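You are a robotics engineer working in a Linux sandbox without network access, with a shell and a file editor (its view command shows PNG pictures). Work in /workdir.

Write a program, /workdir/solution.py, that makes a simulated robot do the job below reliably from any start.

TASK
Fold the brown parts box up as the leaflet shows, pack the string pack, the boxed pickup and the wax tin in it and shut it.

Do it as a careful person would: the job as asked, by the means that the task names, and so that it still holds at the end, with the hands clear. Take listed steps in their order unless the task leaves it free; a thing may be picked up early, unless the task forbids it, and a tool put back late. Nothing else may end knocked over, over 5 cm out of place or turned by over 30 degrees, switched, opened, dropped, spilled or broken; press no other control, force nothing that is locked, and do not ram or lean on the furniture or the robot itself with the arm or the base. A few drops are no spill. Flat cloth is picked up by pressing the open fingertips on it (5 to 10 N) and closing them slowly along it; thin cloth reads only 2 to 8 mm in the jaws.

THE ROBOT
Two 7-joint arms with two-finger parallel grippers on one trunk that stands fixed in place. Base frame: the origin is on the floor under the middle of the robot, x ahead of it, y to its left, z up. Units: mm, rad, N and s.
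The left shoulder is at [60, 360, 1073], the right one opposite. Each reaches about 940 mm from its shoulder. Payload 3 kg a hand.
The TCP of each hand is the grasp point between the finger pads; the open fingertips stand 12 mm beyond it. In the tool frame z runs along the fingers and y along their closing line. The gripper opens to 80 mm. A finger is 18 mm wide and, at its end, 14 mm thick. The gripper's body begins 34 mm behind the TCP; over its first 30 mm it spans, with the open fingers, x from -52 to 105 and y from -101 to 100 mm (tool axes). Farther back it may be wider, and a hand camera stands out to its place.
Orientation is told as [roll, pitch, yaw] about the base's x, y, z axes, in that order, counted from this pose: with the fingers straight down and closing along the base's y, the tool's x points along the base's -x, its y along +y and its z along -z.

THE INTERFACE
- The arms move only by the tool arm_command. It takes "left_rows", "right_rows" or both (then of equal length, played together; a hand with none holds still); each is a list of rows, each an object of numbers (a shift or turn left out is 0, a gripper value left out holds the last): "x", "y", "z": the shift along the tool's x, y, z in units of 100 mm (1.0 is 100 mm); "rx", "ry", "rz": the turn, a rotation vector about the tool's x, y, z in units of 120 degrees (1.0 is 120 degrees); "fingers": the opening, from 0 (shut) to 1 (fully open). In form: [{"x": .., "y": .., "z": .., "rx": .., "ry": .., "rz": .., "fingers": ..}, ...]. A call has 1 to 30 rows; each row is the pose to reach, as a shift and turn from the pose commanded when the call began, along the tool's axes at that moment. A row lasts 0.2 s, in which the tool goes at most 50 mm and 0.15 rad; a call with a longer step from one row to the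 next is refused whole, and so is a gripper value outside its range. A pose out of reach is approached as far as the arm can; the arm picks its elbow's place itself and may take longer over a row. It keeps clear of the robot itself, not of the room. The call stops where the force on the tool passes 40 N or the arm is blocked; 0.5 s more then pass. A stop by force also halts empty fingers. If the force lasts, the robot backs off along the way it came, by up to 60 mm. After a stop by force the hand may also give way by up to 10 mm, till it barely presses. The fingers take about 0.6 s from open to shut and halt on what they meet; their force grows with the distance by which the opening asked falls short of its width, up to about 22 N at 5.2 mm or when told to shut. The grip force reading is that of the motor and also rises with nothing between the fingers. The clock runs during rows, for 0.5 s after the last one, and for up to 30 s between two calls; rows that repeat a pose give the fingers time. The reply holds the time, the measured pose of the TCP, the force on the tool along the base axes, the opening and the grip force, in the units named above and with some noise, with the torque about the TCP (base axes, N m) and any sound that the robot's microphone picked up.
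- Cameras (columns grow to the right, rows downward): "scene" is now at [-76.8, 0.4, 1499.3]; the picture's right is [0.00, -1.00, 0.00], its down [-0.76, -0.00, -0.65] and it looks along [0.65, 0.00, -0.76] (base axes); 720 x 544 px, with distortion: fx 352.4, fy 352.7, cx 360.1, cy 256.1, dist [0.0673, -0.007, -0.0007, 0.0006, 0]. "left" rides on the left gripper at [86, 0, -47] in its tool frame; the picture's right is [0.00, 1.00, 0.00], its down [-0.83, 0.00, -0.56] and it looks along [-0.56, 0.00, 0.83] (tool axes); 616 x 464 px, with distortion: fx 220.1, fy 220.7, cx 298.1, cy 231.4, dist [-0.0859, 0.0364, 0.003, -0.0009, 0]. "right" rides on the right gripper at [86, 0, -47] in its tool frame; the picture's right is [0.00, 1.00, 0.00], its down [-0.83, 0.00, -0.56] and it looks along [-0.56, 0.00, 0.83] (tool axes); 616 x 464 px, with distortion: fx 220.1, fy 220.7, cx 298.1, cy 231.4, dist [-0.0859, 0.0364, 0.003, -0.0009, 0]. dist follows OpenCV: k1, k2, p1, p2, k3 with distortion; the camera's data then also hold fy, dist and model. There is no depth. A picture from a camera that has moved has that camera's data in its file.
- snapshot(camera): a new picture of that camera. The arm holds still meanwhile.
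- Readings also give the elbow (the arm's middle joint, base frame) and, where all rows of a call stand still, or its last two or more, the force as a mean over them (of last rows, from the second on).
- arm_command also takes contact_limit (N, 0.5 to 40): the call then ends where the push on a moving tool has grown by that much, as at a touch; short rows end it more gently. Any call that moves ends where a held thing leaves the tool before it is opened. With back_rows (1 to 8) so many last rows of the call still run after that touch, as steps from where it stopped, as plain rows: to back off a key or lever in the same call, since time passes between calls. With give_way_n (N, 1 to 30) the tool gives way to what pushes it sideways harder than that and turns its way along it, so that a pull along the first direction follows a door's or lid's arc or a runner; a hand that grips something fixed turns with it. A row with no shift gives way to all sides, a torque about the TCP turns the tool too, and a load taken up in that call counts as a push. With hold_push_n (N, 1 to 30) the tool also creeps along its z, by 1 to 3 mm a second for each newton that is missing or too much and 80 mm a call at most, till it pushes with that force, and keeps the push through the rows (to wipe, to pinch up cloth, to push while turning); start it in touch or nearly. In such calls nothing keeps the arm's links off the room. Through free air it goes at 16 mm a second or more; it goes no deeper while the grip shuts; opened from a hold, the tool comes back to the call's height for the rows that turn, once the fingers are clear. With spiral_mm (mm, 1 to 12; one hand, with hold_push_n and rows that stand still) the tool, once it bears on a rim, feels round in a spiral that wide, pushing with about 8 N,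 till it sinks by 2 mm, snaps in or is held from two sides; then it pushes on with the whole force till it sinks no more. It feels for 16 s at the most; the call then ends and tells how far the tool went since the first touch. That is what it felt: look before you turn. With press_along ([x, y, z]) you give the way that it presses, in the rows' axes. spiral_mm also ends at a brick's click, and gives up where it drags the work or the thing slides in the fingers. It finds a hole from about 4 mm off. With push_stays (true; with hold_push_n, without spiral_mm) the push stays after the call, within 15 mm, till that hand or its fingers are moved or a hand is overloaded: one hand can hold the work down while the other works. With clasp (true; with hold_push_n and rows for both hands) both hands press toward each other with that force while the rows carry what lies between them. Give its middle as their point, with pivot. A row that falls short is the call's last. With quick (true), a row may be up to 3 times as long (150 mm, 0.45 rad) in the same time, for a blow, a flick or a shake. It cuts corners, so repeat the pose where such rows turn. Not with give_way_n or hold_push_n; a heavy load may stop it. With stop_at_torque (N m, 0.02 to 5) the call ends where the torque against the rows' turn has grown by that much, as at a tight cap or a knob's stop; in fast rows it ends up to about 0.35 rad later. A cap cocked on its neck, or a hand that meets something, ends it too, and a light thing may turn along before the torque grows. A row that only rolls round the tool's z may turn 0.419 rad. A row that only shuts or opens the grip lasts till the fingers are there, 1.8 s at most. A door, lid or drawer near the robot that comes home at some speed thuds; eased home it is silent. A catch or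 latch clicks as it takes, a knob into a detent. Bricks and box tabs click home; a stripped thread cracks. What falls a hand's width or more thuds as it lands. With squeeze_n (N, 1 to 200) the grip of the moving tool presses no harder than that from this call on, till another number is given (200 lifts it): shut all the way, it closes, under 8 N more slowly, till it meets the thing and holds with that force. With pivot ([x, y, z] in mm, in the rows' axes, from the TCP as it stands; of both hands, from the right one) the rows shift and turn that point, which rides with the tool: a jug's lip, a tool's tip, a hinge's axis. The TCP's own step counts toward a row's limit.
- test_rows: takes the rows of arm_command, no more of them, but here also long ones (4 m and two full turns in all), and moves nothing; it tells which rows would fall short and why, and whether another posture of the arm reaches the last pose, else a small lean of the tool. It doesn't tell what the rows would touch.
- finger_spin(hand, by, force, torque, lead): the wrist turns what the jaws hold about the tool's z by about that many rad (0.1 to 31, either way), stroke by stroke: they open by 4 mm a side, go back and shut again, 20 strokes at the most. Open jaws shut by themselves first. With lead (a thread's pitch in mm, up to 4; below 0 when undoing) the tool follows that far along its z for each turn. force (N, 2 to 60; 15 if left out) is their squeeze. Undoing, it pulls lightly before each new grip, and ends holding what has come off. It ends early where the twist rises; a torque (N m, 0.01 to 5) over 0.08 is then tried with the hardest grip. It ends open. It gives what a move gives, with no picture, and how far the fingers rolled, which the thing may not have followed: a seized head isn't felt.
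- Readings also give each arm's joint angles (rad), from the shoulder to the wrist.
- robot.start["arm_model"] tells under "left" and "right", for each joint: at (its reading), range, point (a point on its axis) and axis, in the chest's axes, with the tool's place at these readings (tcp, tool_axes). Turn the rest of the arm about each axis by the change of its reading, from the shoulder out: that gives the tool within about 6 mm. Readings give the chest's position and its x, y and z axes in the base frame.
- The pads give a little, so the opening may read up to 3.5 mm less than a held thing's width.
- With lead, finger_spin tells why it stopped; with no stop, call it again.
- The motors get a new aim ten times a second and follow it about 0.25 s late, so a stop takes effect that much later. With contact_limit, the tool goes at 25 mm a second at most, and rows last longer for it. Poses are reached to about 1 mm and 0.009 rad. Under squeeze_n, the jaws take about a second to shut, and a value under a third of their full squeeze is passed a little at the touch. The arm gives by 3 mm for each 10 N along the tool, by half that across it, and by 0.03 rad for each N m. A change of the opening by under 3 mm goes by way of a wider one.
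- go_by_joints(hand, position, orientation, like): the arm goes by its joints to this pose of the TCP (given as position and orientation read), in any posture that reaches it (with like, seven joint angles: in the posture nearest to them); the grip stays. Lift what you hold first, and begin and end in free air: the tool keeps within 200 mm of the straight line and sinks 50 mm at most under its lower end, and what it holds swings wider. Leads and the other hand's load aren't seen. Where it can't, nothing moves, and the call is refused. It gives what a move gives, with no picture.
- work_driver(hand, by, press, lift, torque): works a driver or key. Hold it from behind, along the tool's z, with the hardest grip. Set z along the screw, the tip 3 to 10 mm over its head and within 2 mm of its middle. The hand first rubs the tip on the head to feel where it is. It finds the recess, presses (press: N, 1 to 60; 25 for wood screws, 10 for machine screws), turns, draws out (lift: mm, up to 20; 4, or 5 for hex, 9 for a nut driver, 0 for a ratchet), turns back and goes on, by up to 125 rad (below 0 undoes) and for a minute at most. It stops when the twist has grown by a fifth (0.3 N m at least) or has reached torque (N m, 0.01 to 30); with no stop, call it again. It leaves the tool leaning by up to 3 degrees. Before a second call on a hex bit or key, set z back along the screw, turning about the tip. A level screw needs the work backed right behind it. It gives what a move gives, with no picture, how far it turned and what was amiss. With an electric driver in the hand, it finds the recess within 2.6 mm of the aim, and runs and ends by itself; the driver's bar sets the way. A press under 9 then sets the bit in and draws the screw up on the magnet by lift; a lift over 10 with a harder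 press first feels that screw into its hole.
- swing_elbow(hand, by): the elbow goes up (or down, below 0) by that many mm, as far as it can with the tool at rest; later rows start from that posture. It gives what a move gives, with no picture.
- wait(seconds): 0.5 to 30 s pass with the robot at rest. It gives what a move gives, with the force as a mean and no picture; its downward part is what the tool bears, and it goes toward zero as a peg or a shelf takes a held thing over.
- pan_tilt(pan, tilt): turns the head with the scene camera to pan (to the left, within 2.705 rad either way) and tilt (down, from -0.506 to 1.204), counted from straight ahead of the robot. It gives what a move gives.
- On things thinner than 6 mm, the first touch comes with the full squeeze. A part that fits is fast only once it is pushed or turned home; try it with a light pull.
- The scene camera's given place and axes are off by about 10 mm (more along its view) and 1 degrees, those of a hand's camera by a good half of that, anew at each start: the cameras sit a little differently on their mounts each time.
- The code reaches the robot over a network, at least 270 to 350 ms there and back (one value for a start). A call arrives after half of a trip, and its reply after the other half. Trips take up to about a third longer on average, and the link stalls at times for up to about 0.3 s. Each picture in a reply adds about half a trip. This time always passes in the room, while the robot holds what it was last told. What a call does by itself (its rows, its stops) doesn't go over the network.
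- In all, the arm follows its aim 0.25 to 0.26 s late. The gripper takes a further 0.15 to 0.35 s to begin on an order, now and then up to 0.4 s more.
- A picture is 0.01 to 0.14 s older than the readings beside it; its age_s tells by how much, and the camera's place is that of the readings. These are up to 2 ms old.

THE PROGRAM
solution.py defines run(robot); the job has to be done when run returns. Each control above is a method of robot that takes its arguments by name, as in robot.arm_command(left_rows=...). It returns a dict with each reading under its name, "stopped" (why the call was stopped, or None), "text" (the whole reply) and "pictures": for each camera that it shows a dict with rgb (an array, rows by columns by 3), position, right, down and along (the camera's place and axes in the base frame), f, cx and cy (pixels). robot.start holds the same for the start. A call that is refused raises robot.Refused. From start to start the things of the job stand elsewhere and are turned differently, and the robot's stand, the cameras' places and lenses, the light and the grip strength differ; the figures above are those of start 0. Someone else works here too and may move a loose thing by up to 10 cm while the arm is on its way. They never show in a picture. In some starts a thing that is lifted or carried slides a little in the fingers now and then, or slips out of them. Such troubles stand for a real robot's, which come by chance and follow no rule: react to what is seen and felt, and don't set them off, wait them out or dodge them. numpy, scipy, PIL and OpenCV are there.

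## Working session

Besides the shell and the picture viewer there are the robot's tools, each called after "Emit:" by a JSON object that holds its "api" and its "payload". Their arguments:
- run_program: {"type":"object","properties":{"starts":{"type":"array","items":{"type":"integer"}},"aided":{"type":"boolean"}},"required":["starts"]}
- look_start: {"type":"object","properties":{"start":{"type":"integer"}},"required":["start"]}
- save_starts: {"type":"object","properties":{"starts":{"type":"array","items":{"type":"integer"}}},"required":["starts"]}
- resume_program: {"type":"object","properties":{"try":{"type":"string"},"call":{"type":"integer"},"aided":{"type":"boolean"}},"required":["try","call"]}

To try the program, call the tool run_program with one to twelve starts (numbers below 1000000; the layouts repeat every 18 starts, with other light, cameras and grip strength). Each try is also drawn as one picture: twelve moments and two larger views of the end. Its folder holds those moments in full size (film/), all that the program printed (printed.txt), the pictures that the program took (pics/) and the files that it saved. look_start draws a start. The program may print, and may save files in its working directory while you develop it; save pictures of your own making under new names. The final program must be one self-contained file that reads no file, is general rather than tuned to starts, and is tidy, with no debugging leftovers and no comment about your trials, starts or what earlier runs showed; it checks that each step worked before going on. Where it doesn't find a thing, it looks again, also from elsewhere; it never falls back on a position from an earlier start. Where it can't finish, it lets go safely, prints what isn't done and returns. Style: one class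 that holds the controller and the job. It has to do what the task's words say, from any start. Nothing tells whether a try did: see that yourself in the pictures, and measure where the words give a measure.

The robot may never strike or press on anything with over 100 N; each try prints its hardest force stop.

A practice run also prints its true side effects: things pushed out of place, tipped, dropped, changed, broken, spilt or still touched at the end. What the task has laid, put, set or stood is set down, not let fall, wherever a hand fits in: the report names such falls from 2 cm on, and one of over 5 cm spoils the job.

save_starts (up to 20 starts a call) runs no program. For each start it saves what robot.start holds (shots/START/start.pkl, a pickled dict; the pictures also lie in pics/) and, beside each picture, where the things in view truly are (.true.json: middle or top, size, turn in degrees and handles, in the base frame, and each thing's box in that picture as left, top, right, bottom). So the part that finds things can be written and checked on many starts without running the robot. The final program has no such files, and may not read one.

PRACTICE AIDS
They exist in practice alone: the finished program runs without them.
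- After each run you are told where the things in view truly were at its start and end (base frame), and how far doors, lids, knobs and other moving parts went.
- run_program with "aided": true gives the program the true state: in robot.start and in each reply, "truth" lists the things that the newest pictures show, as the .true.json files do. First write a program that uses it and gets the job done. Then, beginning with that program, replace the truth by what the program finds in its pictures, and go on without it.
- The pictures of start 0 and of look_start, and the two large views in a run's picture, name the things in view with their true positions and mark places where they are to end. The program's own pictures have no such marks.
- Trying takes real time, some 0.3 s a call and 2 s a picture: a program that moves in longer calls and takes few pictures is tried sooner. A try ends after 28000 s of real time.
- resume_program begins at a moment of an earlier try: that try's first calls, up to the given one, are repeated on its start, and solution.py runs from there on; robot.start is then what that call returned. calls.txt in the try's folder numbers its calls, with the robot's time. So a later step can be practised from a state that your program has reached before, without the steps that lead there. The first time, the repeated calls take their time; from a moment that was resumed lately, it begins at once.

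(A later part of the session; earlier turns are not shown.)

```bash
cd /workdir && cat src/p0_head.py src/p1_motion.py src/p9_job.py
```

```text
"""Folds the brown parts box, packs three things into it and shuts it.

Points are given in the box frame unless said otherwise: origin on the table under the middle of the
box floor, u across the blank (away from the robot), v along it towards the lid, z up; mm and degrees.
A hand's attitude is (yaw, lean towards u, lean towards v); its point is the middle of its fingertips.
"""
from itertools import product

import cv2
import numpy as np
from scipy.spatial.transform import Rotation


def vec(*values):
    return np.array(values, float)


def sin(angle):
    return np.sin(np.radians(angle))


def cos(angle):
    return np.cos(np.radians(angle))


def turn(rotation_vector):
    return cv2.Rodrigues(np.radians(np.asarray(rotation_vector, float)))[0]


def wrap(angle, middle=0.0, period=360.0):
    return (angle - middle + period / 2) % period - period / 2 + middle


def mirrored(half):
    return half + [(-u, v) for u, v in reversed(half)]


UP = vec(0, 0, 1)
ACROSS = vec(1, 0, 0)
ALONG = vec(0, 1, 0)
HANDS = {'left': 1, 'right': -1}
SIDES = {'near': -1, 'far': 1}
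FINGERS_DOWN = np.diag([-1.0, 1.0, -1.0])
TIP = 12.4            # fingertips beyond the TCP
FINGER_WIDE = 8.5     # half the width of a fingertip
FINGER_THICK = 13.5
BODY = vec(*[(x, y * side, -46) for x, y in ((-52, 25), (-31, 101), (31, 101), (105, 25)) for side in (-1, 1)])
CARD = 3.0
BENCH_HEIGHT = 740.0  # first guess, refined by sight and touch
CELL = 2.5            # grid of the table maps
FIXED = {('box', key): 1e-3 for key in ('x', 'y', 'yaw')}

# Panel: parent, direction from its crease to its free edge, place of the crease that way, flat outline.
PANELS = {
    'floor': (None, None, None, mirrored([(81.5, -71.7), (81.5, 71.8)])),
    'front wall': ('floor', -ALONG, 71.7, mirrored([(83, -71.7), (83, -120.5)])),
    'wall top': ('front wall', -ALONG, 120.5, mirrored([(83, -120.5), (83, -127.4)])),
    'inner wall': ('wall top', -ALONG, 127.4, mirrored([(79, -127.4), (76, -174)])),
    'back wall': ('floor', ALONG, 71.8, mirrored([(83, 71.8), (83, 120.7)])),
    'lid': ('back wall', ALONG, 120.7, mirrored([(78.5, 120.7), (78.5, 253.5)])),
    'flap': ('lid', ALONG, 253.5, mirrored([(73, 253.5), (60.5, 294)])),
}
for _side, _sign in SIDES.items():
    for _name, _parent, _way, _crease, _outline in (
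            ('side', 'floor', _sign * ACROSS, 81.5, [(81.5, -68.3), (131, -68.3), (131, 68.3), (81.5, 68.3)]),
            ('front ear', _side + ' side', -ALONG, 68.3, [(84.5, -68.3), (84.5, -127.5), (119, -127.5), (129, -107), (129, -68.3)]),
            ('back ear', _side + ' side', ALONG, 68.3, [(84.5, 68.3), (84.5, 125.5), (119, 125.5), (129, 105), (129, 68.3)]),
            ('wing', 'lid', _sign * ACROSS, 77, [(77, 126), (88, 130), (103, 145), (118, 172), (118, 232), (77, 247)]),
            ('tab', 'inner wall', -ALONG, 174, [(26, -174), (28, -177), (61, -177), (63, -174)])):
        PANELS[f'{_side} {_name}'] = (_parent, _way, _crease, [(_sign * u, v) for u, v in _outline])

# Item: length, width, height.
ITEMS = {'string pack': (92, 54, 17), 'boxed pickup': (80, 46, 21), 'wax tin': (50, 50, 19)}
# Item in the box: its turn, where it is set down, where it ends.
BERTHS = {'string pack': (90, (-20, 6), (-43, 6)), 'boxed pickup': (0, (30, 13), (30, 40)),
          'wax tin': (-55, (28, -21), (28, -21))}


def tool_axes(attitude):
    yaw, towards_u, towards_v = attitude
    return turn([-towards_v, towards_u, 0]) @ turn(yaw * UP) @ FINGERS_DOWN


def attitude_of(axes, hand):
    back = -axes[:, 2]
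    level = max(np.hypot(*back[:2]), 1e-9)
    lean = np.degrees(np.arctan2(level, back[2])) * back[:2] / level
    upright = turn([-lean[1], lean[0], 0]).T @ axes @ FINGERS_DOWN
    return vec(wrap(np.degrees(np.arctan2(upright[1, 0], upright[0, 0])), -60 * HANDS[hand]), *lean)


def corner(attitude, way, opening=0):
    """Offset from the middle of the fingertips to their part that lies farthest along `way`."""
    x, y, _ = tool_axes(attitude).T
    return (x * FINGER_WIDE * np.clip(20 * x @ way, -1, 1)
            + y * (FINGER_THICK + opening / 2) * np.clip(20 * y @ way, -1, 1))


class BoxPacker:
    def __init__(self, robot):
        self.robot = robot
        self.arms = robot.start['arm_model']
        self.reply = robot.start
        self.clicks = 0
        self.rolled_before = False
        self.failed_grips = []
        self.aim = {}
        self.bench_colour = {}
        self.state = {'table': BENCH_HEIGHT, 'edge bias': 0.0}
        self.state.update({panel: 0.0 for panel in PANELS})
        self.state.update({(camera, i): 0.0 for camera in (*HANDS, 'scene') for i in range(6)})
        self.state.update({(thing, key): 0.0 for thing in ('box', *ITEMS) for key in ('x', 'y', 'z', 'yaw')})
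        for hand in HANDS:
            self.sync(hand)

    # ---------------------------------------------------------------- frames and readings

    def frame(self, thing='box', state=None):
        """Origin and axes of a thing in the base frame."""
        state = state or self.state
        origin = vec(state[thing, 'x'], state[thing, 'y'], state['table'] + state[thing, 'z'])
        return origin, turn(state[thing, 'yaw'] * UP)

    def to_box(self, base_point):
        origin, axes = self.frame()
        return axes.T @ (base_point - origin)

    def pose(self, point, attitude):
        """TCP position and axes in the base frame."""
        origin, axes = self.frame()
        tool = axes @ tool_axes(attitude)
        return origin + axes @ point - TIP * tool[:, 2], tool

    def measured(self, hand):
        axes = Rotation.from_euler('xyz', self.reply[hand + '_orientation']).as_matrix() @ FINGERS_DOWN
        return vec(*self.reply[hand + '_position']), axes

    def tip(self, hand):
        position, axes = self.measured(hand)
        return self.to_box(position + TIP * axes[:, 2])

    def aimed_tip(self, hand):
        position, axes = self.aim[hand]
        return self.to_box(position + TIP * axes[:, 2])

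    def attitude(self, hand):
        return attitude_of(self.frame()[1].T @ self.aim[hand][1], hand)

    def force(self, hand):
        return self.frame()[1].T @ self.reply[hand + '_contact_force']

    def opening(self, hand):
        return self.reply[hand + '_grip_width']

    def sync(self, hand):
        """Takes the aim from the readings, allowing for what the arm gives under load."""
        position, axes = self.measured(hand)
        load = axes.T @ self.reply[hand + '_contact_force']
        self.aim[hand] = position - axes @ (load * [0.15, 0.15, 0.3]), axes

    # ---------------------------------------------------------------- arm model

    def forward(self, hand, joints):
        arm = self.arms[hand]
        rotation, shift = np.array(self.reply['chest axes']).T, vec(*self.reply['chest position'])
        points, axes = [], []
        for axis, point, change in zip(np.array(arm['axis']), np.array(arm['point']), joints - arm['at']):
            points.append(rotation @ point + shift)
            axes.append(rotation @ axis)
            joint = turn(np.degrees(change) * axis)
            shift = shift + rotation @ (point - joint @ point)
            rotation = rotation @ joint
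        position = rotation @ arm['tcp'] + shift
        jacobian = np.r_[np.cross(axes, position - points).T / 300, np.transpose(axes)]
        return position, rotation @ np.transpose(arm['tool_axes']), jacobian

    def inverse(self, hand, position, axes, elbow=0.4):
        """Joint angles for a pose with the elbow held outwards, and whether they reach it with ease."""
        joints = vec(0, 0.3, elbow, 2.1, 0, 0.8, 0)
        begin, begin_axes, _ = self.forward(hand, joints)
        first, last = attitude_of(begin_axes, hand), attitude_of(axes, hand)
        for part in np.minimum(np.arange(20) / 10, 1):
            now, now_axes, jacobian = self.forward(hand, joints)
            jacobian[:, 2] = 0
            twist = Rotation.from_matrix(tool_axes(first + (last - first) * part) @ now_axes.T).as_rotvec()
            error = np.r_[(begin + (position - begin) * part - now) / 300, twist]
            joints += jacobian.T @ np.linalg.solve(jacobian @ jacobian.T + 1e-3 * np.eye(6), error)
        return joints, np.linalg.norm(error) < 0.005 and self.joint_room(hand, joints) > 0.09 and joints[3] > 0.7

    def joint_room(self, hand, joints):
        low, high = np.transpose(self.arms[hand]['range'])
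        return np.minimum(joints - low, high - joints).min()

    def settle_elbow(self, hand, elbow):
        position, axes = self.aim[hand]
        joints, fine = self.inverse(hand, position, axes, elbow)
        if not fine or np.abs(joints - self.reply[hand + '_joint angles']).max() < 0.3:
            return
        orientation = Rotation.from_matrix(axes @ FINGERS_DOWN).as_euler('xyz')
        try:
            self.reply = self.robot.go_by_joints(hand=hand, position=position.tolist(),
                                                 orientation=orientation.tolist(), like=joints.tolist())
        except self.robot.Refused:
            return
        if self.reply['stopped']:
            self.sync(hand)
            raise RuntimeError(self.reply['stopped'])

    # ---------------------------------------------------------------- moves

    def play(self, hand, poses, press_along=None, hard=False, **options):
        """Sends [(position, axes, opening), ...]. Returns whether a touch ended it early.

        The robot's own stop by force is a trouble, unless the work is hard and may well set it off.
        """
        while poses:
            rows = self.rows(hand, poses[:30])
            count = len(rows)
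            if press_along is not None:
                options['press_along'] = (self.aim[hand][1].T @ self.frame()[1] @ press_along).tolist()
            self.reply = self.robot.arm_command(**{f'{hand}_rows': rows}, **options)
            stopped, text = self.reply['stopped'] or '', self.reply['text']
            self.clicks += sum(line.count('click') for line in text.splitlines() if 'heard' in line)
            short = 'out of reach' in text
            self.aim[hand] = poses[count - 1][:2]
            if stopped or short or 'hold_push_n' in options:
                self.sync(hand)
            if 'held thing left' in stopped:
                count = int(np.argmin([np.linalg.norm(pose[0] - self.aim[hand][0]) for pose in poses[:count]]))
            elif 'changed by as much' in stopped or hard and 'passed its limit' in stopped:
                return True
            elif stopped or short:
                raise RuntimeError(stopped or 'a pose is out of reach')
            poses = poses[count:]
        return False

    def rows(self, hand, poses):
        start, start_axes = self.aim[hand]
        rows = []
        for position, axes, opening in poses:
            twist = Rotation.from_matrix(start_axes.T @ axes).as_rotvec(degrees=True)
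            if np.linalg.norm(twist) > 115:
                break
            values = np.r_[start_axes.T @ (position - start) / 100, twist / 120]
            rows.append(dict(zip(('x', 'y', 'z', 'rx', 'ry', 'rz'), values.tolist())))
            if opening is not None:
                rows[-1]['fingers'] = float(np.clip(opening / 80, 0, 1))
        return rows

    def move(self, hand, *waypoints, grip=None, step=45, rest=0, **options):
        """Moves through waypoints: each a point or (point, attitude) or (point, attitude, opening)."""
        point, attitude, poses = self.aimed_tip(hand), self.attitude(hand), []
        for waypoint in waypoints:
            waypoint = waypoint if isinstance(waypoint, tuple) else (waypoint,)
            shift = waypoint[0] - point
            swing = waypoint[1] - attitude if len(waypoint) > 1 else 0 * attitude
            new_grip = waypoint[2] if len(waypoint) > 2 else grip
            grip = new_grip if grip is None else grip
            angle = abs(swing[0]) + np.linalg.norm(swing[1:])
            count = max(1, int(np.ceil(max(np.linalg.norm(shift) / step, angle / 8))))
            for part in np.arange(1, count + 1) / count:
                opening = None if grip is None else grip + (new_grip - grip) * part
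                poses.append((*self.pose(point + shift * part, attitude + swing * part), opening))
            point, attitude, grip = point + shift, attitude + swing, new_grip
        return self.play(hand, poses + poses[-1:] * rest, **options)

    def move_both(self, left, right):
        """Moves both hands in step through waypoints that lie close together."""
        left, right = ([(*self.pose(*waypoint[:2]), None) for waypoint in path] for path in (left, right))
        self.play('left', left, right_rows=self.rows('right', right))
        self.aim['right'] = right[-1][:2]

    def shift(self, hand, by, **options):
        return self.move(hand, self.aimed_tip(hand) + by, **options)

    def stay(self, hand, rows, **options):
        return self.shift(hand, 0 * UP, rest=rows, **options)

    def move_exactly(self, hand, point, attitude=None, **options):
        """Moves, then takes out the error that the arm was left with."""
        attitude = self.attitude(hand) if attitude is None else attitude
        if self.move(hand, (point, attitude), rest=1, **options):
            raise RuntimeError('something is in the way')
        self.aim[hand] = self.measured(hand)
        self.move(hand, (point, attitude), rest=1)

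    def hover(self, hand, point, attitude, height=110, grip=0, elbow=0.4):
        """Goes up, then across to above a point."""
        rise = height - self.aimed_tip(hand)[2]
        if rise > 2:
            self.shift(hand, rise * UP)
        self.move(hand, (vec(point[0], point[1], height), attitude), grip=grip, rest=1)
        self.settle_elbow(hand, elbow)
        self.aim[hand] = self.measured(hand)

    def reach(self, hand, point, attitude, **options):
        """Goes over a point and feels its way down to it."""
        self.hover(hand, point, attitude, **options)
        self.move_exactly(hand, point, contact_limit=8, step=5)

    def park(self, hand, yaw=None, height=200, grip=0):
        """Takes a hand out to its own side, where it can turn freely."""
        spot = self.to_box(vec(450, 400 * HANDS[hand], 0))
        self.shift(hand, max(0, height - 80 - self.aimed_tip(hand)[2]) * UP)
        spot[2] = height
        halfway = (spot + self.aimed_tip(hand)) / 2
        self.move(hand, halfway, (spot, (self.attitude(hand)[0] if yaw is None else yaw, 0, 0)), grip=grip)
        self.settle_elbow(hand, 0.4)

    def touch(self, hand, lowest, force=3):
        """Lowers the hand till it meets something, and tells where."""
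        point = self.aimed_tip(hand)
        if not self.move(hand, vec(point[0], point[1], lowest), contact_limit=force, step=2):
            raise RuntimeError('nothing was felt under the fingers')
        return self.tip(hand)

    def unwind(self, hand):
        """Frees a wrist that has run into its stops: shoulder and elbow lift it, then the arm takes a new posture."""
        joints, poses = vec(*self.reply[hand + '_joint angles']), []
        self.aim[hand] = self.forward(hand, joints)[:2]
        for _ in range(int(220 - self.tip(hand)[2]) // 15):
            joints[:4] += np.linalg.pinv(self.forward(hand, joints)[2][:3, :4]) @ UP * 15 / 300
            poses.append((*self.forward(hand, joints)[:2], None))
        self.play(hand, poses)
        self.aim[hand] = self.pose(self.tip(hand), (0, 0, 0))
        self.settle_elbow(hand, 0.4)
        self.sync(hand)

    def let_go(self, hand):
        self.sync(hand)
        if self.opening(hand) > 0.5 and self.reply[hand + '_gripper_force'] > 4:
            self.stay(hand, 5, grip=self.opening(hand) + 10, squeeze_n=200)
        self.shift(hand, 15 * UP, step=5)

    # ---------------------------------------------------------------- the job

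    def clear_hands(self):
        """Takes both hands up and out to their sides, the higher one first unless the other is in its way."""
        def is_out(hand):
            return self.measured(hand)[0][1] * HANDS[hand] > 385 and self.tip(hand)[2] > 150

        for hand in sorted(HANDS, key=lambda hand: -self.tip(hand)[2]) * 3:
            try:
                if not is_out(hand):
                    if self.joint_room(hand, self.reply[hand + '_joint angles']) < 0.08:
                        self.unwind(hand)
                    self.let_go(hand)
                    self.park(hand)
            except RuntimeError as trouble:
                print(f'The {hand} hand is held up: {trouble}')
        if not all(map(is_out, HANDS)):
            raise RuntimeError('the hands do not get clear')

    def attempt(self, step, tries=4):
        """Does a step; after a trouble it lets go, looks how the box stands now and tries again."""
        for number in range(tries):
            try:
                if number:
                    self.clear_hands()
                    if step != self.survey:
                        self.inspect_box()
                step()
                self.clear_hands()
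                self.mark(step.__name__)  #DEV
                return True
            except (RuntimeError, self.robot.Refused) as trouble:
                self.trouble(trouble)  #DEV
                print(f'{step.__name__.replace("_", " ")}: {trouble}')
        return False

    def steps(self):
        return [self.survey, self.fold_near_side, self.square_up, self.fold_far_side, self.fold_front_ears,
                self.fold_back_ears, self.raise_front_wall, self.lock_front_wall, self.fold_near_wing,
                self.fold_far_wing, self.crease_flap, self.raise_back_wall, self.pack_string_pack,
                self.pack_boxed_pickup, self.pack_wax_tin, self.shut]

    def do_job(self):
        steps = self.steps()
        while steps and self.attempt(steps[0]):
            steps.pop(0)
        if not steps:
            print('The box is folded, packed and shut.')
            return
        print('Not done:', ', '.join(step.__name__.replace('_', ' ') for step in steps))
        try:
            self.clear_hands()
        except (RuntimeError, self.robot.Refused) as trouble:
            print('The hands could not be taken clear:', trouble)


def run(robot):
    BoxPacker(robot).do_job()
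```

```bash
cd /workdir && cat src/p2_vision.py
```

```text
    # ---------------------------------------------------------------- seeing

    def solids(self, thing, state):
        """Corners (base frame) of the convex solids that make up the box or an item."""
        origin, axes = self.frame(thing, state)
        if thing in ITEMS:
            length, width, height = ITEMS[thing]
            ring = [(-1, -1), (1, -1), (1, 1), (-1, 1)]
            if length == width:
                ring = [(cos(a), sin(a)) for a in range(0, 360, 20)]
            return [vec(*[(a * length / 2, b * width / 2, z) for a, b in ring for z in (0, height)]) @ axes.T + origin]
        placed, solids = {}, []
        for name, (parent, way, crease, outline) in PANELS.items():
            if parent:
                origin, axes = placed[parent]
                hinge = way * crease + UP * CARD / 2
                fold = turn(vec(way[1], -way[0], 0) * state[name])
                origin, axes = origin + axes @ (hinge - fold @ hinge), axes @ fold
            placed[name] = origin, axes
            solids.append(vec(*[(u, v, z) for u, v in outline for z in (0, CARD)]) @ axes.T + origin)
        return solids

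    def camera(self, view, state):
        """Place and axes of a picture's camera, corrected for how it sits on its mount."""
        error = vec(*[state[view['camera'], i] for i in range(6)])
        axes = np.transpose([view['right'], view['down'], view['along']])
        return view['position'] + axes @ error[:3], axes @ turn(error[3:])

    def on_table(self, eye, points, state):
        """Where the lines of sight through points meet the table's plane."""
        rays = points - eye
        return eye + rays * (state['table'] - eye[2]) / np.minimum(rays[..., 2:], -1e-3)

    def pixels(self, view, points):
        eye, axes = self.camera(view, self.state)
        rays = (points - eye) @ axes
        x, y = (rays[..., i] / np.maximum(rays[..., 2], 1e-3) for i in (0, 1))
        k1, k2, p1, p2, k3 = view.get('dist', np.zeros(5))
        r2 = np.minimum(x * x + y * y, 4)
        radial = 1 + r2 * (k1 + r2 * (k2 + r2 * k3))
        column = view['cx'] + view['f'] * (x * radial + 2 * p1 * x * y + p2 * (r2 + 2 * x * x))
        row = view['cy'] + view.get('fy', view['f']) * (y * radial + p1 * (r2 + 2 * y * y) + 2 * p2 * x * y)
        return np.where(r2[..., None] < 4, np.stack([column, row], -1), -99).astype(np.float32)

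    def sample(self, view, image, points):
        """Values of an image at a 2D array of base-frame points; NaN outside the picture."""
        return cv2.remap(image.astype(np.float32), self.pixels(view, points), None, cv2.INTER_LINEAR,
                         borderValue=(np.nan,) * 4)

    def grid(self, middle, reach):
        steps = np.arange(-reach, reach + 1, CELL)
        x, y = np.meshgrid(middle[0] + steps, middle[1] + steps)
        return np.stack([x, y, np.full_like(x, self.state['table'])], -1)

    def picture(self, camera):
        view = dict(self.robot.snapshot(camera=camera)['pictures'][camera], camera=camera)
        view['hands'] = [(*self.measured(hand), self.opening(hand)) for hand in HANDS]
        red, green, blue = np.moveaxis(np.log(view['rgb'].astype(np.float32) + 6), -1, 0)
        view['colour'] = np.stack([red - green, green - blue, (red + green + blue) / 3], -1)
        if camera not in self.bench_colour:
            middle = self.frame()[0] if camera in HANDS else vec(620, 100)
            seen = self.sample(view, view['colour'], self.grid(middle, 330)[::3, ::3]).reshape(-1, 3)
            seen = seen[np.isfinite(seen[:, 0])]
            hue = seen[:, 0] + seen[:, 1]
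            colour = np.median(seen[hue < np.percentile(hue, 93) - 0.25], 0)
            self.bench_colour[camera] = np.median(seen[np.abs(seen - colour)[:, :2].max(1) < 0.06], 0) * [1, 1, 0]
        view['colour'] -= self.bench_colour[camera]
        return view

    def likeness(self, view, thing):
        """How much each pixel has the colour of a thing, from 0 to 1."""
        if thing not in view:
            red, yellow, light = np.moveaxis(view['colour'], -1, 0)
            if thing == 'box':
                value = np.minimum((red + yellow - 0.21) / 0.2, (0.42 - red) / 0.1)
                value = np.minimum(value, (red + 0.02) / 0.1)
            elif thing == 'string pack':
                value = (red - np.interp(light, (4.5, 4.9), (0.42, 0.31))) / 0.12
            elif thing == 'wax tin':
                value = (-red - 0.22) / 0.2
            elif view['camera'] in HANDS:
                # Close up, the pickup's glossy black may flare, but it keeps a purplish tinge.
                purple, darkness = cv2.GaussianBlur(red - yellow, (0, 0), 1.3), np.percentile(light, 60) - light
                value = (purple - np.interp(darkness, (-0.1, 0.5), (0.075, 0.04))) / 0.06
                value = np.minimum(value, (0.25 - np.abs(red + yellow)) / 0.15)
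            else:
                around = cv2.morphologyEx(cv2.medianBlur(light.copy(), 5), cv2.MORPH_OPEN, np.ones((6, 6)))
                around = cv2.morphologyEx(around, cv2.MORPH_CLOSE, np.ones((61, 61)))
                value = np.minimum((around - light - 0.6) / 0.4, (0.22 - np.abs(red + yellow)) / 0.2)
                value = np.minimum(value, (red + 0.2) / 0.1)
            view[thing] = np.clip(value + 0.5, 0, 1)
        return view[thing]

    def cover(self, thing, view, state, grid):
        """The cells of a table map that a thing hides from a camera."""
        eye = self.camera(view, state)[0]
        mask = np.zeros(grid.shape[:2], np.uint8)
        for solid in self.solids(thing, state):
            cells = (self.on_table(eye, solid, state) - grid[0, 0])[:, :2] / CELL
            cv2.fillConvexPoly(mask, cv2.convexHull((16 * cells.clip(-999, 999)).astype(np.int32)), 1, shift=4)
        return mask

    def evidence(self, thing, view, grid):
        """A table map from 1 for a thing's colour to -1 for any other, with an item's lettering filled in."""
        evidence = np.nan_to_num(2 * self.sample(view, self.likeness(view, thing), grid) - 1)
        if thing in ITEMS:
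            hidden = self.hidden(view, grid.reshape(-1, 3)).reshape(evidence.shape)
            evidence[hidden] = -1
            evidence = cv2.morphologyEx(cv2.GaussianBlur(evidence, (3, 3), 0.7), cv2.MORPH_CLOSE,
                                        cv2.getStructuringElement(cv2.MORPH_ELLIPSE, (17, 17)))
            evidence[hidden] = 0
        return evidence

    def search(self, thing, view, middle, reach, yaws):
        """Puts a thing where its colour fills its outline best, within reach of a base-frame point."""
        size = 400 if thing == 'box' else 90
        grid, patch = self.grid(middle, reach + size), self.grid(middle, size)
        evidence = self.evidence(thing, view, grid)
        best = (-np.inf,)
        for yaw in yaws:
            place = {(thing, 'x'): middle[0], (thing, 'y'): middle[1], (thing, 'yaw'): yaw}
            inside = self.cover(thing, view, {**self.state, **place}, patch)
            rim = cv2.dilate(inside, np.ones((11, 11), np.uint8)) - inside
            template = (inside / inside.sum() - rim / rim.sum()).astype(np.float32)
            _, score, _, cell = cv2.minMaxLoc(cv2.matchTemplate(evidence, template, cv2.TM_CCORR))
            best = max(best, (score / 2, *(middle[:2] + CELL * vec(*cell) - reach), yaw))
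        self.state.update(zip([(thing, 'x'), (thing, 'y'), (thing, 'yaw')], best[1:]))
        return best[0]

    def scan(self, view, panels):
        """Tries each named crease through its range, so that a fold that failed is noticed."""
        grid = self.grid(self.frame()[0], 400)
        evidence = self.evidence('box', view, grid)
        for panel in panels:
            expected = self.state[panel]
            angles = np.r_[expected, np.arange(0, 120, 6)]
            scores = [(evidence * self.cover('box', view, {**self.state, panel: a}, grid)).sum() for a in angles]
            self.state[panel] = angles[np.argmax(scores - 0.8 * np.abs(angles - expected))]

    def hidden(self, view, points):
        """Which base-frame points lie behind a hand in a picture."""
        eye = self.camera(view, self.state)[0]
        samples = eye + (points - eye)[:, None] * np.linspace(0.2, 1, 40)[:, None] ** 2
        blocked = np.zeros(len(points), bool)
        for position, axes, opening in view['hands']:
            x, y, z = np.moveaxis((samples - position) @ axes, -1, 0)
            x, outside, back = np.abs(x), np.abs(y) - opening / 2, TIP - z
            fingers = (x < 15) & (outside > -4) & (outside < 18 + 0.35 * back) & (back > -4) & (back < 50)
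            body = (x < 38) & (np.abs(y) < 105) & (back > 42) & (back < 250)
            blocked |= (fingers | body).any(1)
        return blocked

    def edges(self, thing, view, span):
        """Pairs points on a thing's expected outline with where its colour ends, up to span pixels away."""
        eye, axes = self.camera(view, self.state)
        solids = self.solids(thing, self.state)
        corners = np.concatenate(solids)
        flat = self.on_table(eye, corners, self.state)
        ends, parts, hulls, first = [], [], [], 0
        for solid in solids:
            shadow = flat[first:first + len(solid), :2].astype(np.float32)
            hull = first + cv2.convexHull(shadow, returnPoints=False)[:, 0]
            hulls.append(np.c_[hull, np.roll(hull, -1)])
            first += len(solid)
            for pair in hulls[-1]:
                count = int(min(np.linalg.norm(flat[pair[0]] - flat[pair[1]]) / 4, 60))
                ends += [pair] * count
                parts += list((np.arange(count) + 0.5) / max(count, 1))

        def outward(pairs):
            normal = np.cross(flat[pairs[:, 1]] - flat[pairs[:, 0]], UP)
            return normal / np.maximum(np.linalg.norm(normal, axis=1, keepdims=True), 1e-9)

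        ends, parts = np.array(ends), np.array(parts)[:, None]
        points, normals = flat[ends[:, 0]] * (1 - parts) + flat[ends[:, 1]] * parts, outward(ends)
        at, beside, onward = (self.pixels(view, points + d) for d in (0, normals, np.cross(UP, normals)))
        (ax, ay), (bx, by) = (beside - at).T, (onward - at).T
        scale = np.maximum(np.abs(ax * by - ay * bx) / np.maximum(np.hypot(bx, by), 1e-6), 0.05)
        keep = ~self.hidden(view, corners[ends[:, 0]] * (1 - parts) + corners[ends[:, 1]] * parts)
        for gap in (0.2, 1.5, 3):
            probes = points + normals * gap / scale[:, None]
            for hull in hulls:
                keep &= (((probes[:, None] - flat[hull[:, 0]]) * outward(hull)).sum(-1) > 0).any(1)
        offsets = np.arange(-span - 2.75, span + 3, 0.5)
        lines = points[:, None] + (normals / scale[:, None])[:, None] * offsets[:, None]
        profile = self.sample(view, self.likeness(view, thing), lines)
        keep &= np.isfinite(profile).all(1)
        sums = np.lib.stride_tricks.sliding_window_view(np.nan_to_num(profile), 6, axis=1).sum(-1)
        within, beyond = sums[:, :-6], sums[:, 6:]
        middles = offsets[6:-5] - 0.25
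        pick = np.arange(len(points)), np.argmax(within - beyond - 0.05 * np.abs(middles), 1)
        found = keep & ((within - beyond)[pick] > 3.5)
        offset = middles[pick[1]] + ((within + beyond)[pick] - 6) / 2
        rays = (points + normals * (offset / scale)[:, None] - eye) @ axes
        return dict(view=view, ends=ends[found], parts=parts[found], rays=rays[found],
                    normals=(normals * scale[:, None])[found], expected=keep.sum())

    def misfit(self, thing, matches, state):
        """Distances in pixels between matched outline points and the edges that were seen."""
        corners = np.concatenate(self.solids(thing, state))
        errors = []
        for match in matches:
            eye, axes = self.camera(match['view'], state)
            ends = self.on_table(eye, corners, state)[match['ends']]
            model = ends[:, 0] * (1 - match['parts']) + ends[:, 1] * match['parts']
            seen = self.on_table(eye, eye + match['rays'] @ axes.T, state)
            errors.append(((seen - model) * match['normals']).sum(1) - state['edge bias'])
        return np.concatenate(errors)

    def fit(self, thing, views, freedom, spans=(9, 6, 4, 3)):
        """Adjusts a thing's place, and the values in {key: spread}, till its outline lies on the edges seen.

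        Returns the share of the outline that was found in its place.
        """
        freedom = {(thing, 'x'): 15, (thing, 'y'): 15, (thing, 'yaw'): 6, 'edge bias': 0.3, **freedom}
        keys, spread = list(freedom), vec(*freedom.values())
        self.state['edge bias'] = 0.0
        prior, change = vec(*[self.state[key] for key in keys]), np.zeros(len(keys))
        for span in spans:
            matches = [self.edges(thing, view, span) for view in views]
            error = self.misfit(thing, matches, self.state)
            if len(error) < 10:
                return 0.0
            slopes = np.transpose([self.misfit(thing, matches, {**self.state, key: self.state[key] + size / 100})
                                   - error for key, size in freedom.items()]) * 100
            for tolerance in (span / 2, span / 3, span / 5):
                weight = 0.5 / (1 + (error / tolerance) ** 2) ** 2
                step = -np.linalg.solve((slopes.T * weight) @ slopes + np.eye(len(keys)),
                                        (slopes.T * weight) @ error + change)
                change, error = change + step, error + slopes @ step
            self.state.update(zip(keys, prior + spread * change))
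        return (np.abs(error) < 1.5).sum() / sum(match['expected'] for match in matches)

    def look(self, hand, expected=None):
        """Finds the box anew with a hand's camera and measures the creases in {panel: expected angle}."""
        view = self.picture(hand)
        before = {**self.state, **(expected or {})}
        results = []
        for moved in (False, True):
            self.state = dict(before)
            if moved:
                self.search('box', view, self.frame()[0], 150, before['box', 'yaw'] + np.arange(-48, 49, 3))
            self.scan(view, expected or ())
            freedom = {panel: 2 for panel in PANELS if self.state[panel] > 5}
            results.append((self.fit('box', [view], {**freedom, **dict.fromkeys(expected or (), 8)}), self.state))
            if results[-1][0] > 0.65:
                break
        share, self.state = max(results, key=lambda result: result[0])
        if share < 0.4:
            self.state = before
            raise RuntimeError('the box is not seen where it should be')
        return view

    def inspect_box(self):
        """Measures every crease from high above."""
        self.hover('left', (-60, 50), (0, 0, 0), 320, grip=80)
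        if self.state['back wall'] < 60:
            self.look('left', {panel: self.state[panel] for panel in PANELS if not panel.endswith(('floor', 'tab'))})
        self.park('left')

    def find_blank(self):
        for pan in (0, 0.4, -0.4):
            self.reply = self.robot.pan_tilt(pan=pan, tilt=0.86)
            self.reply = self.robot.wait(seconds=0.5)
            view = self.picture('scene')
            self.search('box', view, vec(560, 0), 450, np.arange(-180, 180, 4))
            if self.fit('box', [view], {}) > 0.4:
                return view
        raise RuntimeError('the flat blank is not in sight')

    def learn_bench_colour(self, views):
        """Corrects each camera's colour of the table by what it shows right around the box."""
        grid, around = self.grid(self.frame()[0], 400), {}
        for view in views:
            distance = CELL * cv2.distanceTransform(1 - self.cover('box', view, self.state, grid), cv2.DIST_L2, 3)
            seen = self.sample(view, view['colour'], grid)[(distance > 15) & (distance < 50)]
            around.setdefault(view['camera'], []).extend(seen)
        errors = {camera: np.nanmedian(seen, 0) * [1, 1, 0] for camera, seen in around.items()}
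        for camera, error in errors.items():
            self.bench_colour[camera] += error
        for view in views:
            view['colour'] -= errors[view['camera']]
            view.pop('box', None)

    def view_from(self, hand, spot, height, yaw=0, lean=0):
        """A picture from above a base-frame spot, or from as near to it as the arm gets."""
        tool = tool_axes((yaw, lean * cos(yaw), lean * sin(yaw)))
        shoulder = vec(*self.arms[hand]['point'][0][:2], self.state['table'] + height)
        spot = vec(*spot[:2], shoulder[2])
        for _ in range(15):
            if self.inverse(hand, spot, tool)[1]:
                break
            spot += 0.04 * (shoulder - spot) * np.sign(np.linalg.norm(spot - shoulder) - 500)
        self.hover(hand, self.to_box(spot), attitude_of(self.frame()[1].T @ tool, hand), height, grip=80)
        return self.picture(hand)

    def survey(self):
        """Finds the flat blank, and from it the table's height and how the cameras sit on their mounts."""
        for hand in HANDS:
            self.park(hand, 0, grip=80)
        self.find_blank()
        views = []
        for hand, side in HANDS.items():
            for offset, height, yaw, lean in (((20, 60 * side), 280, 0, 22), ((0, 50 * side), 170, -85 * side, 0),
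                                              ((0, 0), 110, -150 * side, 0), ((-30, 0), 80, 0, 0)):
                origin, axes = self.frame()
                views.append(self.view_from(hand, origin + axes @ (50 * ALONG) + vec(*offset, 0), height, yaw, lean))
                if lean:
                    self.search('box', views[-1], origin, 150, self.state['box', 'yaw'] + np.arange(-48, 49, 2))
            if hand == 'left':
                self.move(hand, (vec(0, 30, 25), (0, -6, 0)))
                self.state['table'] += (self.touch(hand, -20) + corner((0, -6, 0), -UP))[2] - CARD
                self.let_go(hand)
            self.park(hand, 0)
        mounts = {(hand, i): spread for hand in HANDS for i, spread in enumerate((5, 5, 12, 0.7, 0.7, 0.7))}
        self.fit('box', views, mounts, spans=(18, 14, 10, 6))
        self.learn_bench_colour(views)
        self.fit('box', views, mounts, spans=(10, 6, 4, 3))
        shares = [self.fit('box', [view], FIXED, spans=(3,)) for view in views]
        self.log(f'survey {np.round(shares, 2).tolist()} {self.state["table"]:.2f}')  #DEV
        if min(shares) < 0.45:
            self.state.update(dict.fromkeys(mounts, 0.0))
            self.bench_colour.clear()
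            raise RuntimeError('the pictures of the blank do not agree')
        head = {('scene', i): spread for i, spread in enumerate((10, 10, 25, 1, 1, 1))}
        views = [self.picture('scene')]
        self.learn_bench_colour(views)
        self.fit('box', views, {**FIXED, **head}, spans=(16, 12, 8, 5, 3))
```

```bash
cd /workdir && cat src/p3_fold.py
```

```text
    # ---------------------------------------------------------------- ways of working the card

    def approach(self, hand, point, attitude, **options):
        """Goes over a point of the box, looks whether the box is still there, and goes down."""
        for _ in range(3):
            self.hover(hand, point, attitude, **options)
            self.look(hand)
            if np.linalg.norm((self.aimed_tip(hand) - point)[:2]) < 8:
                break
        self.move(hand, (vec(point[0], point[1], max(point[2], 75)), attitude))
        self.move_exactly(hand, point, contact_limit=8, step=5)

    def hold(self, hand, u, v, attitude, force=25, **options):
        """Presses the blank onto the table and keeps it so."""
        self.approach(hand, vec(u, v, 14), attitude, **options)
        self.touch(hand, -3, 4)
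        self.stay(hand, 6, hold_push_n=force, push_stays=True, press_along=-UP)

    def hinge(self, panel, place):
        """For a panel whose parent lies flat: a point of its crease, the way it folds, and its depth."""
        _, way, crease, outline = PANELS[panel]
        depth = max(way[:2] @ point for point in outline) - crease
        return way * crease + np.abs(np.cross(way, UP)) * place, -way, depth

    def lift_edge(self, hand, panel, place, attitude, **options):
        """Gets a flat panel off the table: a fingertip pushes on its cut edge and swings it up briskly."""
        hinge, inward, depth = self.hinge(panel, place)
        start = hinge - inward * (depth + 5) - corner(attitude, inward - UP)
        for attempt in range(5):
            self.hover(hand, start, attitude, **options)
            self.look(hand, {panel: self.state[panel]})
            if self.state[panel] > 20:
                return
            self.move(hand, (start + 40 * UP, attitude))
            self.move_exactly(hand, start + 6 * UP, contact_limit=6, step=5)
            # Beyond the table's edge the fingertip would sink and push on the table instead.
            if not self.move(hand, start - 2 * UP, contact_limit=2, step=1.2) or attempt % 2:
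                self.move_exactly(hand, start + 1.2 * UP)
            self.stay(hand, 9, hold_push_n=12 + attempt, press_along=inward)
            self.log('push', hand)  #DEV
            pressed, radius = self.aimed_tip(hand), depth - 3
            self.move(hand, *[pressed + radius * (inward * (1 - cos(a)) + UP * sin(a)) for a in range(13, 79, 13)])
            self.log('arc', hand)  #DEV
            self.shift(hand, 3 * UP - inward * (0.8 * radius + 8), step=12)
            self.state[panel] = 35
        raise RuntimeError(f'the {panel} does not come off the table')

    def crease(self, hand, panel, place, attitude, end_attitude, angle, strokes=1, dwell=8):
        """Slips a fingertip under a lifted panel and bends it far over, as card springs back by a third."""
        hinge, inward, depth = self.hinge(panel, place)
        attitude, end_attitude, radius = vec(*attitude), vec(*end_attitude), 26

        def pushing(a):
            leaning = attitude + (end_attitude - attitude) * np.clip((a - 90) / 30, 0, 1)
            r = radius + (37 - radius) * np.clip((a - 90) / 60, 0, 1)
            point = hinge - inward * (r * cos(a) + 1.5 * sin(a)) + UP * (1.5 + r * sin(a) - 1.5 * cos(a))
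            return point - corner(leaning, inward - UP), leaning

        foot = hinge - corner(attitude, inward - UP)
        start = foot - inward * (depth + 3)
        self.move(hand, (start + 55 * UP, attitude))
        self.move_exactly(hand, start + 4 * UP, contact_limit=8, step=5)
        raising = [foot - inward * (depth * cos(a) + 1.5 * sin(a)) + UP * max(4, depth * (sin(a) - 1) + radius)
                   for a in range(30, 91, 15)]
        self.move(hand, *raising, step=6)
        for _ in range(strokes):
            self.move(hand, *map(pushing, np.linspace(90, angle, 8)), step=6, rest=dwell)
            self.log('fold', hand)  #DEV
            self.move(hand, *map(pushing, np.linspace(angle, 70, 7)), step=12)
        self.move(hand, (hinge - 40 * inward + 70 * UP, attitude), step=15)

    def fold_flat_panel(self, hand, panel, lift, press, angle, least, elbow=0.4, **options):
        """Lifts and creases a panel till it stands at `least` degrees by itself."""
        self.lift_edge(hand, panel, *lift, elbow=elbow)
        hinge, inward, _ = self.hinge(panel, press[0])
        for _ in range(3):
            self.crease(hand, panel, *press, angle, **options)
            self.move(hand, (hinge + 120 * UP, press[1]))
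            self.look(hand, {panel: 0.66 * min(angle, 160) - 14})
            if self.state[panel] >= least:
                return
        raise RuntimeError(f'the {panel} does not stay up')

    # ---------------------------------------------------------------- the leaflet's steps

    def fold_near_side(self):
        self.hold('left', 50, 40, (0, 20, 18))
        self.fold_flat_panel('right', 'near side', (35, (0, 0, -12)), (-35, (0, 0, -18), (0, -10, -20)),
                             angle=150, least=65, strokes=2, dwell=4)

    def fold_far_side(self):
        self.park('left', -180)
        self.hold('right', -42, -20, (0, 0, -18))
        self.fold_flat_panel('left', 'far side', (-15, (-180, 0, 12)), (35, (-180, 0, 18), (-180, 10, 20)),
                             angle=150, least=65, strokes=2, dwell=4)

    def obstacles(self, views, grid):
        """A table map of what is not bare table: things on it, its edges and what lies beyond them."""
        maps = []
        for view in views:
            colour = self.sample(view, cv2.GaussianBlur(view['colour'], (0, 0), 1.2), grid)
            slope = np.hypot(*np.gradient(colour[..., 2]))
            busy = ((slope > 0.04) | (np.abs(colour[..., :2]).max(-1) > 0.1)).astype(np.float32)
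            busy[cv2.dilate(self.cover('box', view, self.state, grid), np.ones((9, 9), np.uint8)) > 0] = 0
            maps.append(np.where(np.isnan(slope), 1, busy))
        return np.min(maps, 0).astype(np.float32)

    def choose_workplace(self, views):
        """The place and turn for the blank where both arms work well and the table around it is free."""
        origin, yaw = self.frame()[0], self.state['box', 'yaw']
        middle, reach, size = vec(520, 25), 300, 400
        busy = self.obstacles(views, self.grid(middle, reach + size))
        patch = self.grid(vec(0, 0), size)
        places = self.grid(middle, reach)
        best = (np.inf,)
        for new_yaw in range(-8, 21, 4):
            u, v, _ = np.moveaxis(patch @ turn(new_yaw * UP), -1, 0)
            blank = (np.abs(u) < np.interp(v, (-205, -200, -135, -128, 125, 240, 255, 320, 325),
                                           (-1, 80, 80, 131, 131, 120, 75, 60, -1)))
            fingers = (u > 0) & (u < 172) & (v > -130) & (v < 330)
            near_fingers = (u < 0) & (u > -150) & (v > -60) & (v < 230)
            room = (blank + 0.3 * fingers + 0.05 * near_fingers).astype(np.float32)
            cost = cv2.matchTemplate(busy, room, cv2.TM_CCORR) / 40 + ((new_yaw - 4) / 8) ** 2
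            cost += ((places[..., 0] - middle[0]) / 90) ** 2 + ((places[..., 1] - middle[1]) / 35) ** 2
            cell = np.unravel_index(np.argmin(cost), cost.shape)
            best = min(best, (cost[cell], *places[cell][:2], new_yaw))
        return vec(*best[1:3], origin[2]), best[3] - yaw

    def square_up(self):
        """Takes the blank by its raised side and slides it in front of the robot."""
        views = [self.picture('scene'), self.view_from('right', vec(540, 0), 330, lean=25)]
        self.look('right', {'near side': 80})
        grip = vec(-82, 20, 22)
        self.approach('right', grip - 2 * ACROSS, (90, 0, 0), grip=40)
        place, swing = self.choose_workplace(views)
        self.log(f'workplace {place} {swing + self.state["box", "yaw"]:.0f}')  #DEV
        self.stay('right', 5, grip=0)
        if not 0.5 < self.opening('right') < 6:
            raise RuntimeError('the near side is not between the fingers')
        self.move('right', (self.to_box(place) + turn(swing * UP) @ grip, (90 + swing, 0, 0)), step=15)
        self.stay('right', 3, grip=40)
        self.state.update({('box', 'x'): place[0], ('box', 'y'): place[1]})
        self.state['box', 'yaw'] += swing
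        self.hover('right', (0, 0), (90, 0, 0), 150, grip=80)
        self.look('right', {'near side': 80})
        if np.linalg.norm(self.to_box(place)) > 20:
            raise RuntimeError('the blank did not come along')

    def fold_ear(self, hand, side, end):
        """Sweeps an ear inwards, low down and with the hand turning along so that it pushes squarely."""
        hinge = vec(81.5 * side, 68.3 * end, 14)

        def behind(angle, gap=0, rise=0):
            along, normal = vec(-side * sin(angle), end * cos(angle), 0), vec(side * cos(angle), end * sin(angle), 0)
            lean = 5 * np.clip((90 - angle) / 45, 0, 1) * normal[:2]
            return (hinge + along * (41 - angle / 48) + normal * (10 + gap) + rise * UP,
                    vec(-end * (angle if side < 0 else 180 - angle), *lean))

        self.reach(hand, *behind(0, 24))
        self.move(hand, *map(behind, np.linspace(0, 145, 20)), step=12, rest=4)
        self.log('ear', hand)  #DEV
        self.move(hand, *map(behind, (128, 110, 92, 75)), behind(72, 3, 55), step=15)

    def pinch_back_ear(self, side):
        """Squeezes a back ear against its side, so that it stays square and cannot catch the back wall."""
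        self.reach('left', vec(75 * side, 102, 12), (-90, 0, 0), grip=47)
        self.move('left', vec(75 * side, 40, 12), step=10)
        self.log('sweep', 'left')  #DEV
        self.move('left', (vec(71 * side, 40, 12), (-90, 0, 0), 27), (vec(76.5 * side, 40, 12), (-90, 0, 0), 13),
                  grip=47, step=1.4, rest=6)
        self.log('pinch', 'left')  #DEV
        self.move('left', vec(75 * side, 40, 12), grip=47, rest=3)
        self.move('left', vec(75 * side, 92, 12), vec(75 * side, 92, 70), step=15)

    def check_ears(self, hand, end, angle):
        ears = {f'{side} {end} ear': angle for side in SIDES}
        self.hover(hand, (0, 20 * HANDS[hand]), (-90 * HANDS[hand], 0, 0), grip=80)
        self.look(hand, {**ears, 'near side': 80, 'far side': 80})
        if min(self.state[ear] for ear in ears) < 50:
            raise RuntimeError(f'a {end} ear still stands out')

    def fold_front_ears(self):
        self.hold('left', 0, 180, (-90, 0, 5), force=15, grip=80)
        for side in SIDES.values():
            self.fold_ear('right', side, -1)
        self.check_ears('right', 'front', 76)

    def fold_back_ears(self):
        self.hold('right', 0, -155, (90, 0, -5), force=20, grip=80)
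        for side in SIDES.values():
            self.fold_ear('left', side, 1)
            self.pinch_back_ear(side)
        self.check_ears('left', 'back', 92)

    def on_inner_wall(self, front, inner, radius):
        """A point on the inner wall's outer face, for the angles of the front wall and of the bend above it."""
        return vec(0, -71.7 - 55.7 * cos(front) - radius * cos(front + inner) - 1.5 * sin(front + inner),
                   1.5 + 55.7 * sin(front) + radius * sin(front + inner) - 1.5 * cos(front + inner))

    def raise_front_wall(self):
        self.park('right', 90)
        self.hold('left', 0, 35, (-90, -4, 0))
        self.log('hold', 'left')  #DEV
        self.lift_edge('right', 'inner wall', 0, (90, -5, 0))
        attitude = (90, 0, -10)
        edge = corner(attitude, ALONG - UP)
        self.move('right', (vec(0, -186, 50), attitude))
        self.move_exactly('right', vec(0, -186, 5), contact_limit=8, step=5)
        path = [vec(0, -167, 4), vec(0, -140, 6), self.on_inner_wall(8, 72, 8)]
        path += [self.on_inner_wall(angle, 62, 10) for angle in range(15, 86, 10)]
        self.move('right', *(path - edge), step=7, rest=3)
        self.log('front', 'right')  #DEV
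        path = [self.on_inner_wall(60, 50, 10), self.on_inner_wall(35, 50, 10), vec(0, -150, 50), vec(0, -150, 110)]
        self.move('right', *(path - edge), step=12)
        self.look('right', {'front wall': 37, 'inner wall': 35})
        if self.state['front wall'] < 20:
            raise RuntimeError('the front wall did not come up')

    def straddling(self, front, angle, lean, outer):
        """The waypoint with one finger on the inner wall, `angle` below level, and the other at v = outer."""
        inner = self.on_inner_wall(front, 180 - front + angle, 30) + vec(0, 6.9, -5) * max(0, sin(angle))
        opening = (inner[1] - outer) / cos(lean)
        return inner - vec(0, cos(lean), sin(lean)) * opening / 2, vec(0, 0, -lean), opening

    def roll_inner_wall(self):
        """Rolls the inner wall over the ears between the open fingers."""
        hand, attitude, self.clicks = 'right', (0, 0, -35), 0
        self.hold('left', 0, 170, (-90, 0, 8), force=17, grip=80)
        if self.rolled_before:
            path = [vec(0, -71.7 - 40 * cos(a) - 6, 1.5 + 40 * sin(a)) + 30 * vec(0, cos(35), sin(35)) for a in (45, 60, 80)]
            self.reach(hand, path[0] - 25 * ALONG, attitude, grip=60)
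        else:
            path = [self.on_inner_wall(*at) - corner(attitude, ALONG, 40)
                    for at in ((30, 40, 35), (50, 40, 35), (70, 48, 37), (78, 60, 42))]
            self.reach(hand, path[0], attitude, grip=40)
        self.move(hand, *path, step=8, hard=True)
        self.log('F', hand)  #DEV
        for at in ((-20, 35), (-10, 35), (0, 30)):
            self.move(hand, self.straddling(80, *at, -86)[:2], grip=40, rest=2, hard=True)
            self.log(f'roll {at}', hand)  #DEV
        # A little sawing frees the wall from the tops of the ears.
        for _ in range(4):
            point = self.aimed_tip(hand) - 2 * UP
            self.move(hand, *[point - 4 * ALONG, point + 4 * ALONG] * 5, point, step=4, hard=True)
            self.log('dither', hand)  #DEV
        self.let_go('left')
        for at in ((20, 20, -80), (40, 10, -78), (55, 5, -77), (70, 0, -76), (80, 0, -75), (90, 0, -74)):
            self.move(hand, self.straddling(87, *at), rest=3, hard=True)
            self.log(f'roll {at}', hand)  #DEV
        self.rolled_before = True

    def press_tabs_home(self):
        """Holds the tabs over their slots with a grip light enough to let them sink, and leans the palm on the wall."""
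        hand = 'right'
        for squeeze in (5, 8, 4, 10, 5, 14):
            self.stay(hand, 4, grip=15, hard=True)
            self.move(hand, (vec(*self.aimed_tip(hand)[:2], 12), (0, 0, 0)), step=4, hard=True)
            self.stay(hand, 10, grip=0, squeeze_n=squeeze, hard=True)
            fine(self, 'pinch')  #DEV
            for push in (14, 23, 29, 29, 29):
                self.stay(hand, 10, hold_push_n=push, squeeze_n=min(squeeze, 6), hard=True)
                fine(self, f'squeeze {push}')  #DEV
                if self.clicks >= 2:
                    break
            self.stay(hand, 5, grip=14, squeeze_n=200, hard=True)
            for push in (20, 28):
                self.stay(hand, 8, hold_push_n=push, hard=True)
            fine(self, 'open')  #DEV
            if self.clicks >= 2:
                break
        self.shift(hand, 14 * UP, grip=30, rest=3)

    def lock_front_wall(self):
        self.park('right', 0)
        if self.state['front wall'] < 80:
            self.roll_inner_wall()
        else:
            self.approach('right', vec(0, -68.3, 22), (0, 0, 0), grip=30)
        self.press_tabs_home()
        self.state.update({panel: 90.0 for panel in PANELS if panel.endswith(('side', 'front ear'))})
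        self.state.update({'wall top': 88.0, 'inner wall': 92.0})
        self.hover('right', (0, -80), (0, 0, 0), 150, grip=80)
        self.look('right', {'front wall': 90})
        if self.state['front wall'] < 80 or self.clicks < 2:
            raise RuntimeError('the tabs are not in their slots')

    def fold_near_wing(self):
        self.park('left', 0)
        self.hold('left', 52, 228, (0, 25, 18))
        self.fold_flat_panel('right', 'near wing', (205, (0, 0, -12)), (200, (0, 0, -12), (0, -5, -12)),
                             angle=168, least=75)

    def fold_far_wing(self):
        self.park('left', -180)
        self.hold('right', -45, 203, (0, -5, -18))
        self.fold_flat_panel('left', 'far wing', (218, (-180, 0, 17)), (226, (-180, 0, 18), (-180, 8, 20)),
                             angle=168, least=75, elbow=0.75)

    def crease_flap(self):
        """Bends the flap only part of the way: its spring against the inner wall is what keeps the lid shut."""
        self.park('left', -90)
        self.hold('right', 0, 132, (90, -4, 0))
        self.fold_flat_panel('left', 'flap', (0, (-90, -5, 0)), (0, (-90, 0, 0), (-90, 0, 0)),
                             angle=93, least=35, dwell=2)

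    def raise_back_wall(self):
        """Takes the tray by its front wall and tips it over onto its back wall and down again."""
        def tipped(angle):
            return (vec(0, 71.8 - 140.1 * cos(angle) + 20.5 * sin(angle), 2.5 + 140.1 * sin(angle) + 20.5 * cos(angle)),
                    vec(0, 0, angle))

        self.approach('left', vec(0, -68.3, 22), (0, 0, 0), grip=30)
        self.stay('left', 8, grip=0, squeeze_n=9)
        self.move('left', *map(tipped, range(0, 91, 5)), step=15, rest=10)
        self.log('tipped', 'left')  #DEV
        self.move('left', *map(tipped, range(90, -1, -6)), step=20)
        self.stay('left', 4, grip=20, squeeze_n=200)
        self.log('down', 'left')  #DEV
        self.move('left', vec(0, -68.3, 12), step=4)
        self.touch('left', 2, 4)
        self.log('palm', 'left')  #DEV
        self.stay('left', 12, hold_push_n=30)
        self.log('palm', 'left')  #DEV
        self.let_go('left')
        self.hover('left', (0, -70), (0, 0, 0), 230, grip=80)
        self.look('left', {'back wall': 38})
        if self.state['back wall'] < 25:
            raise RuntimeError('the back wall did not stay up')
```

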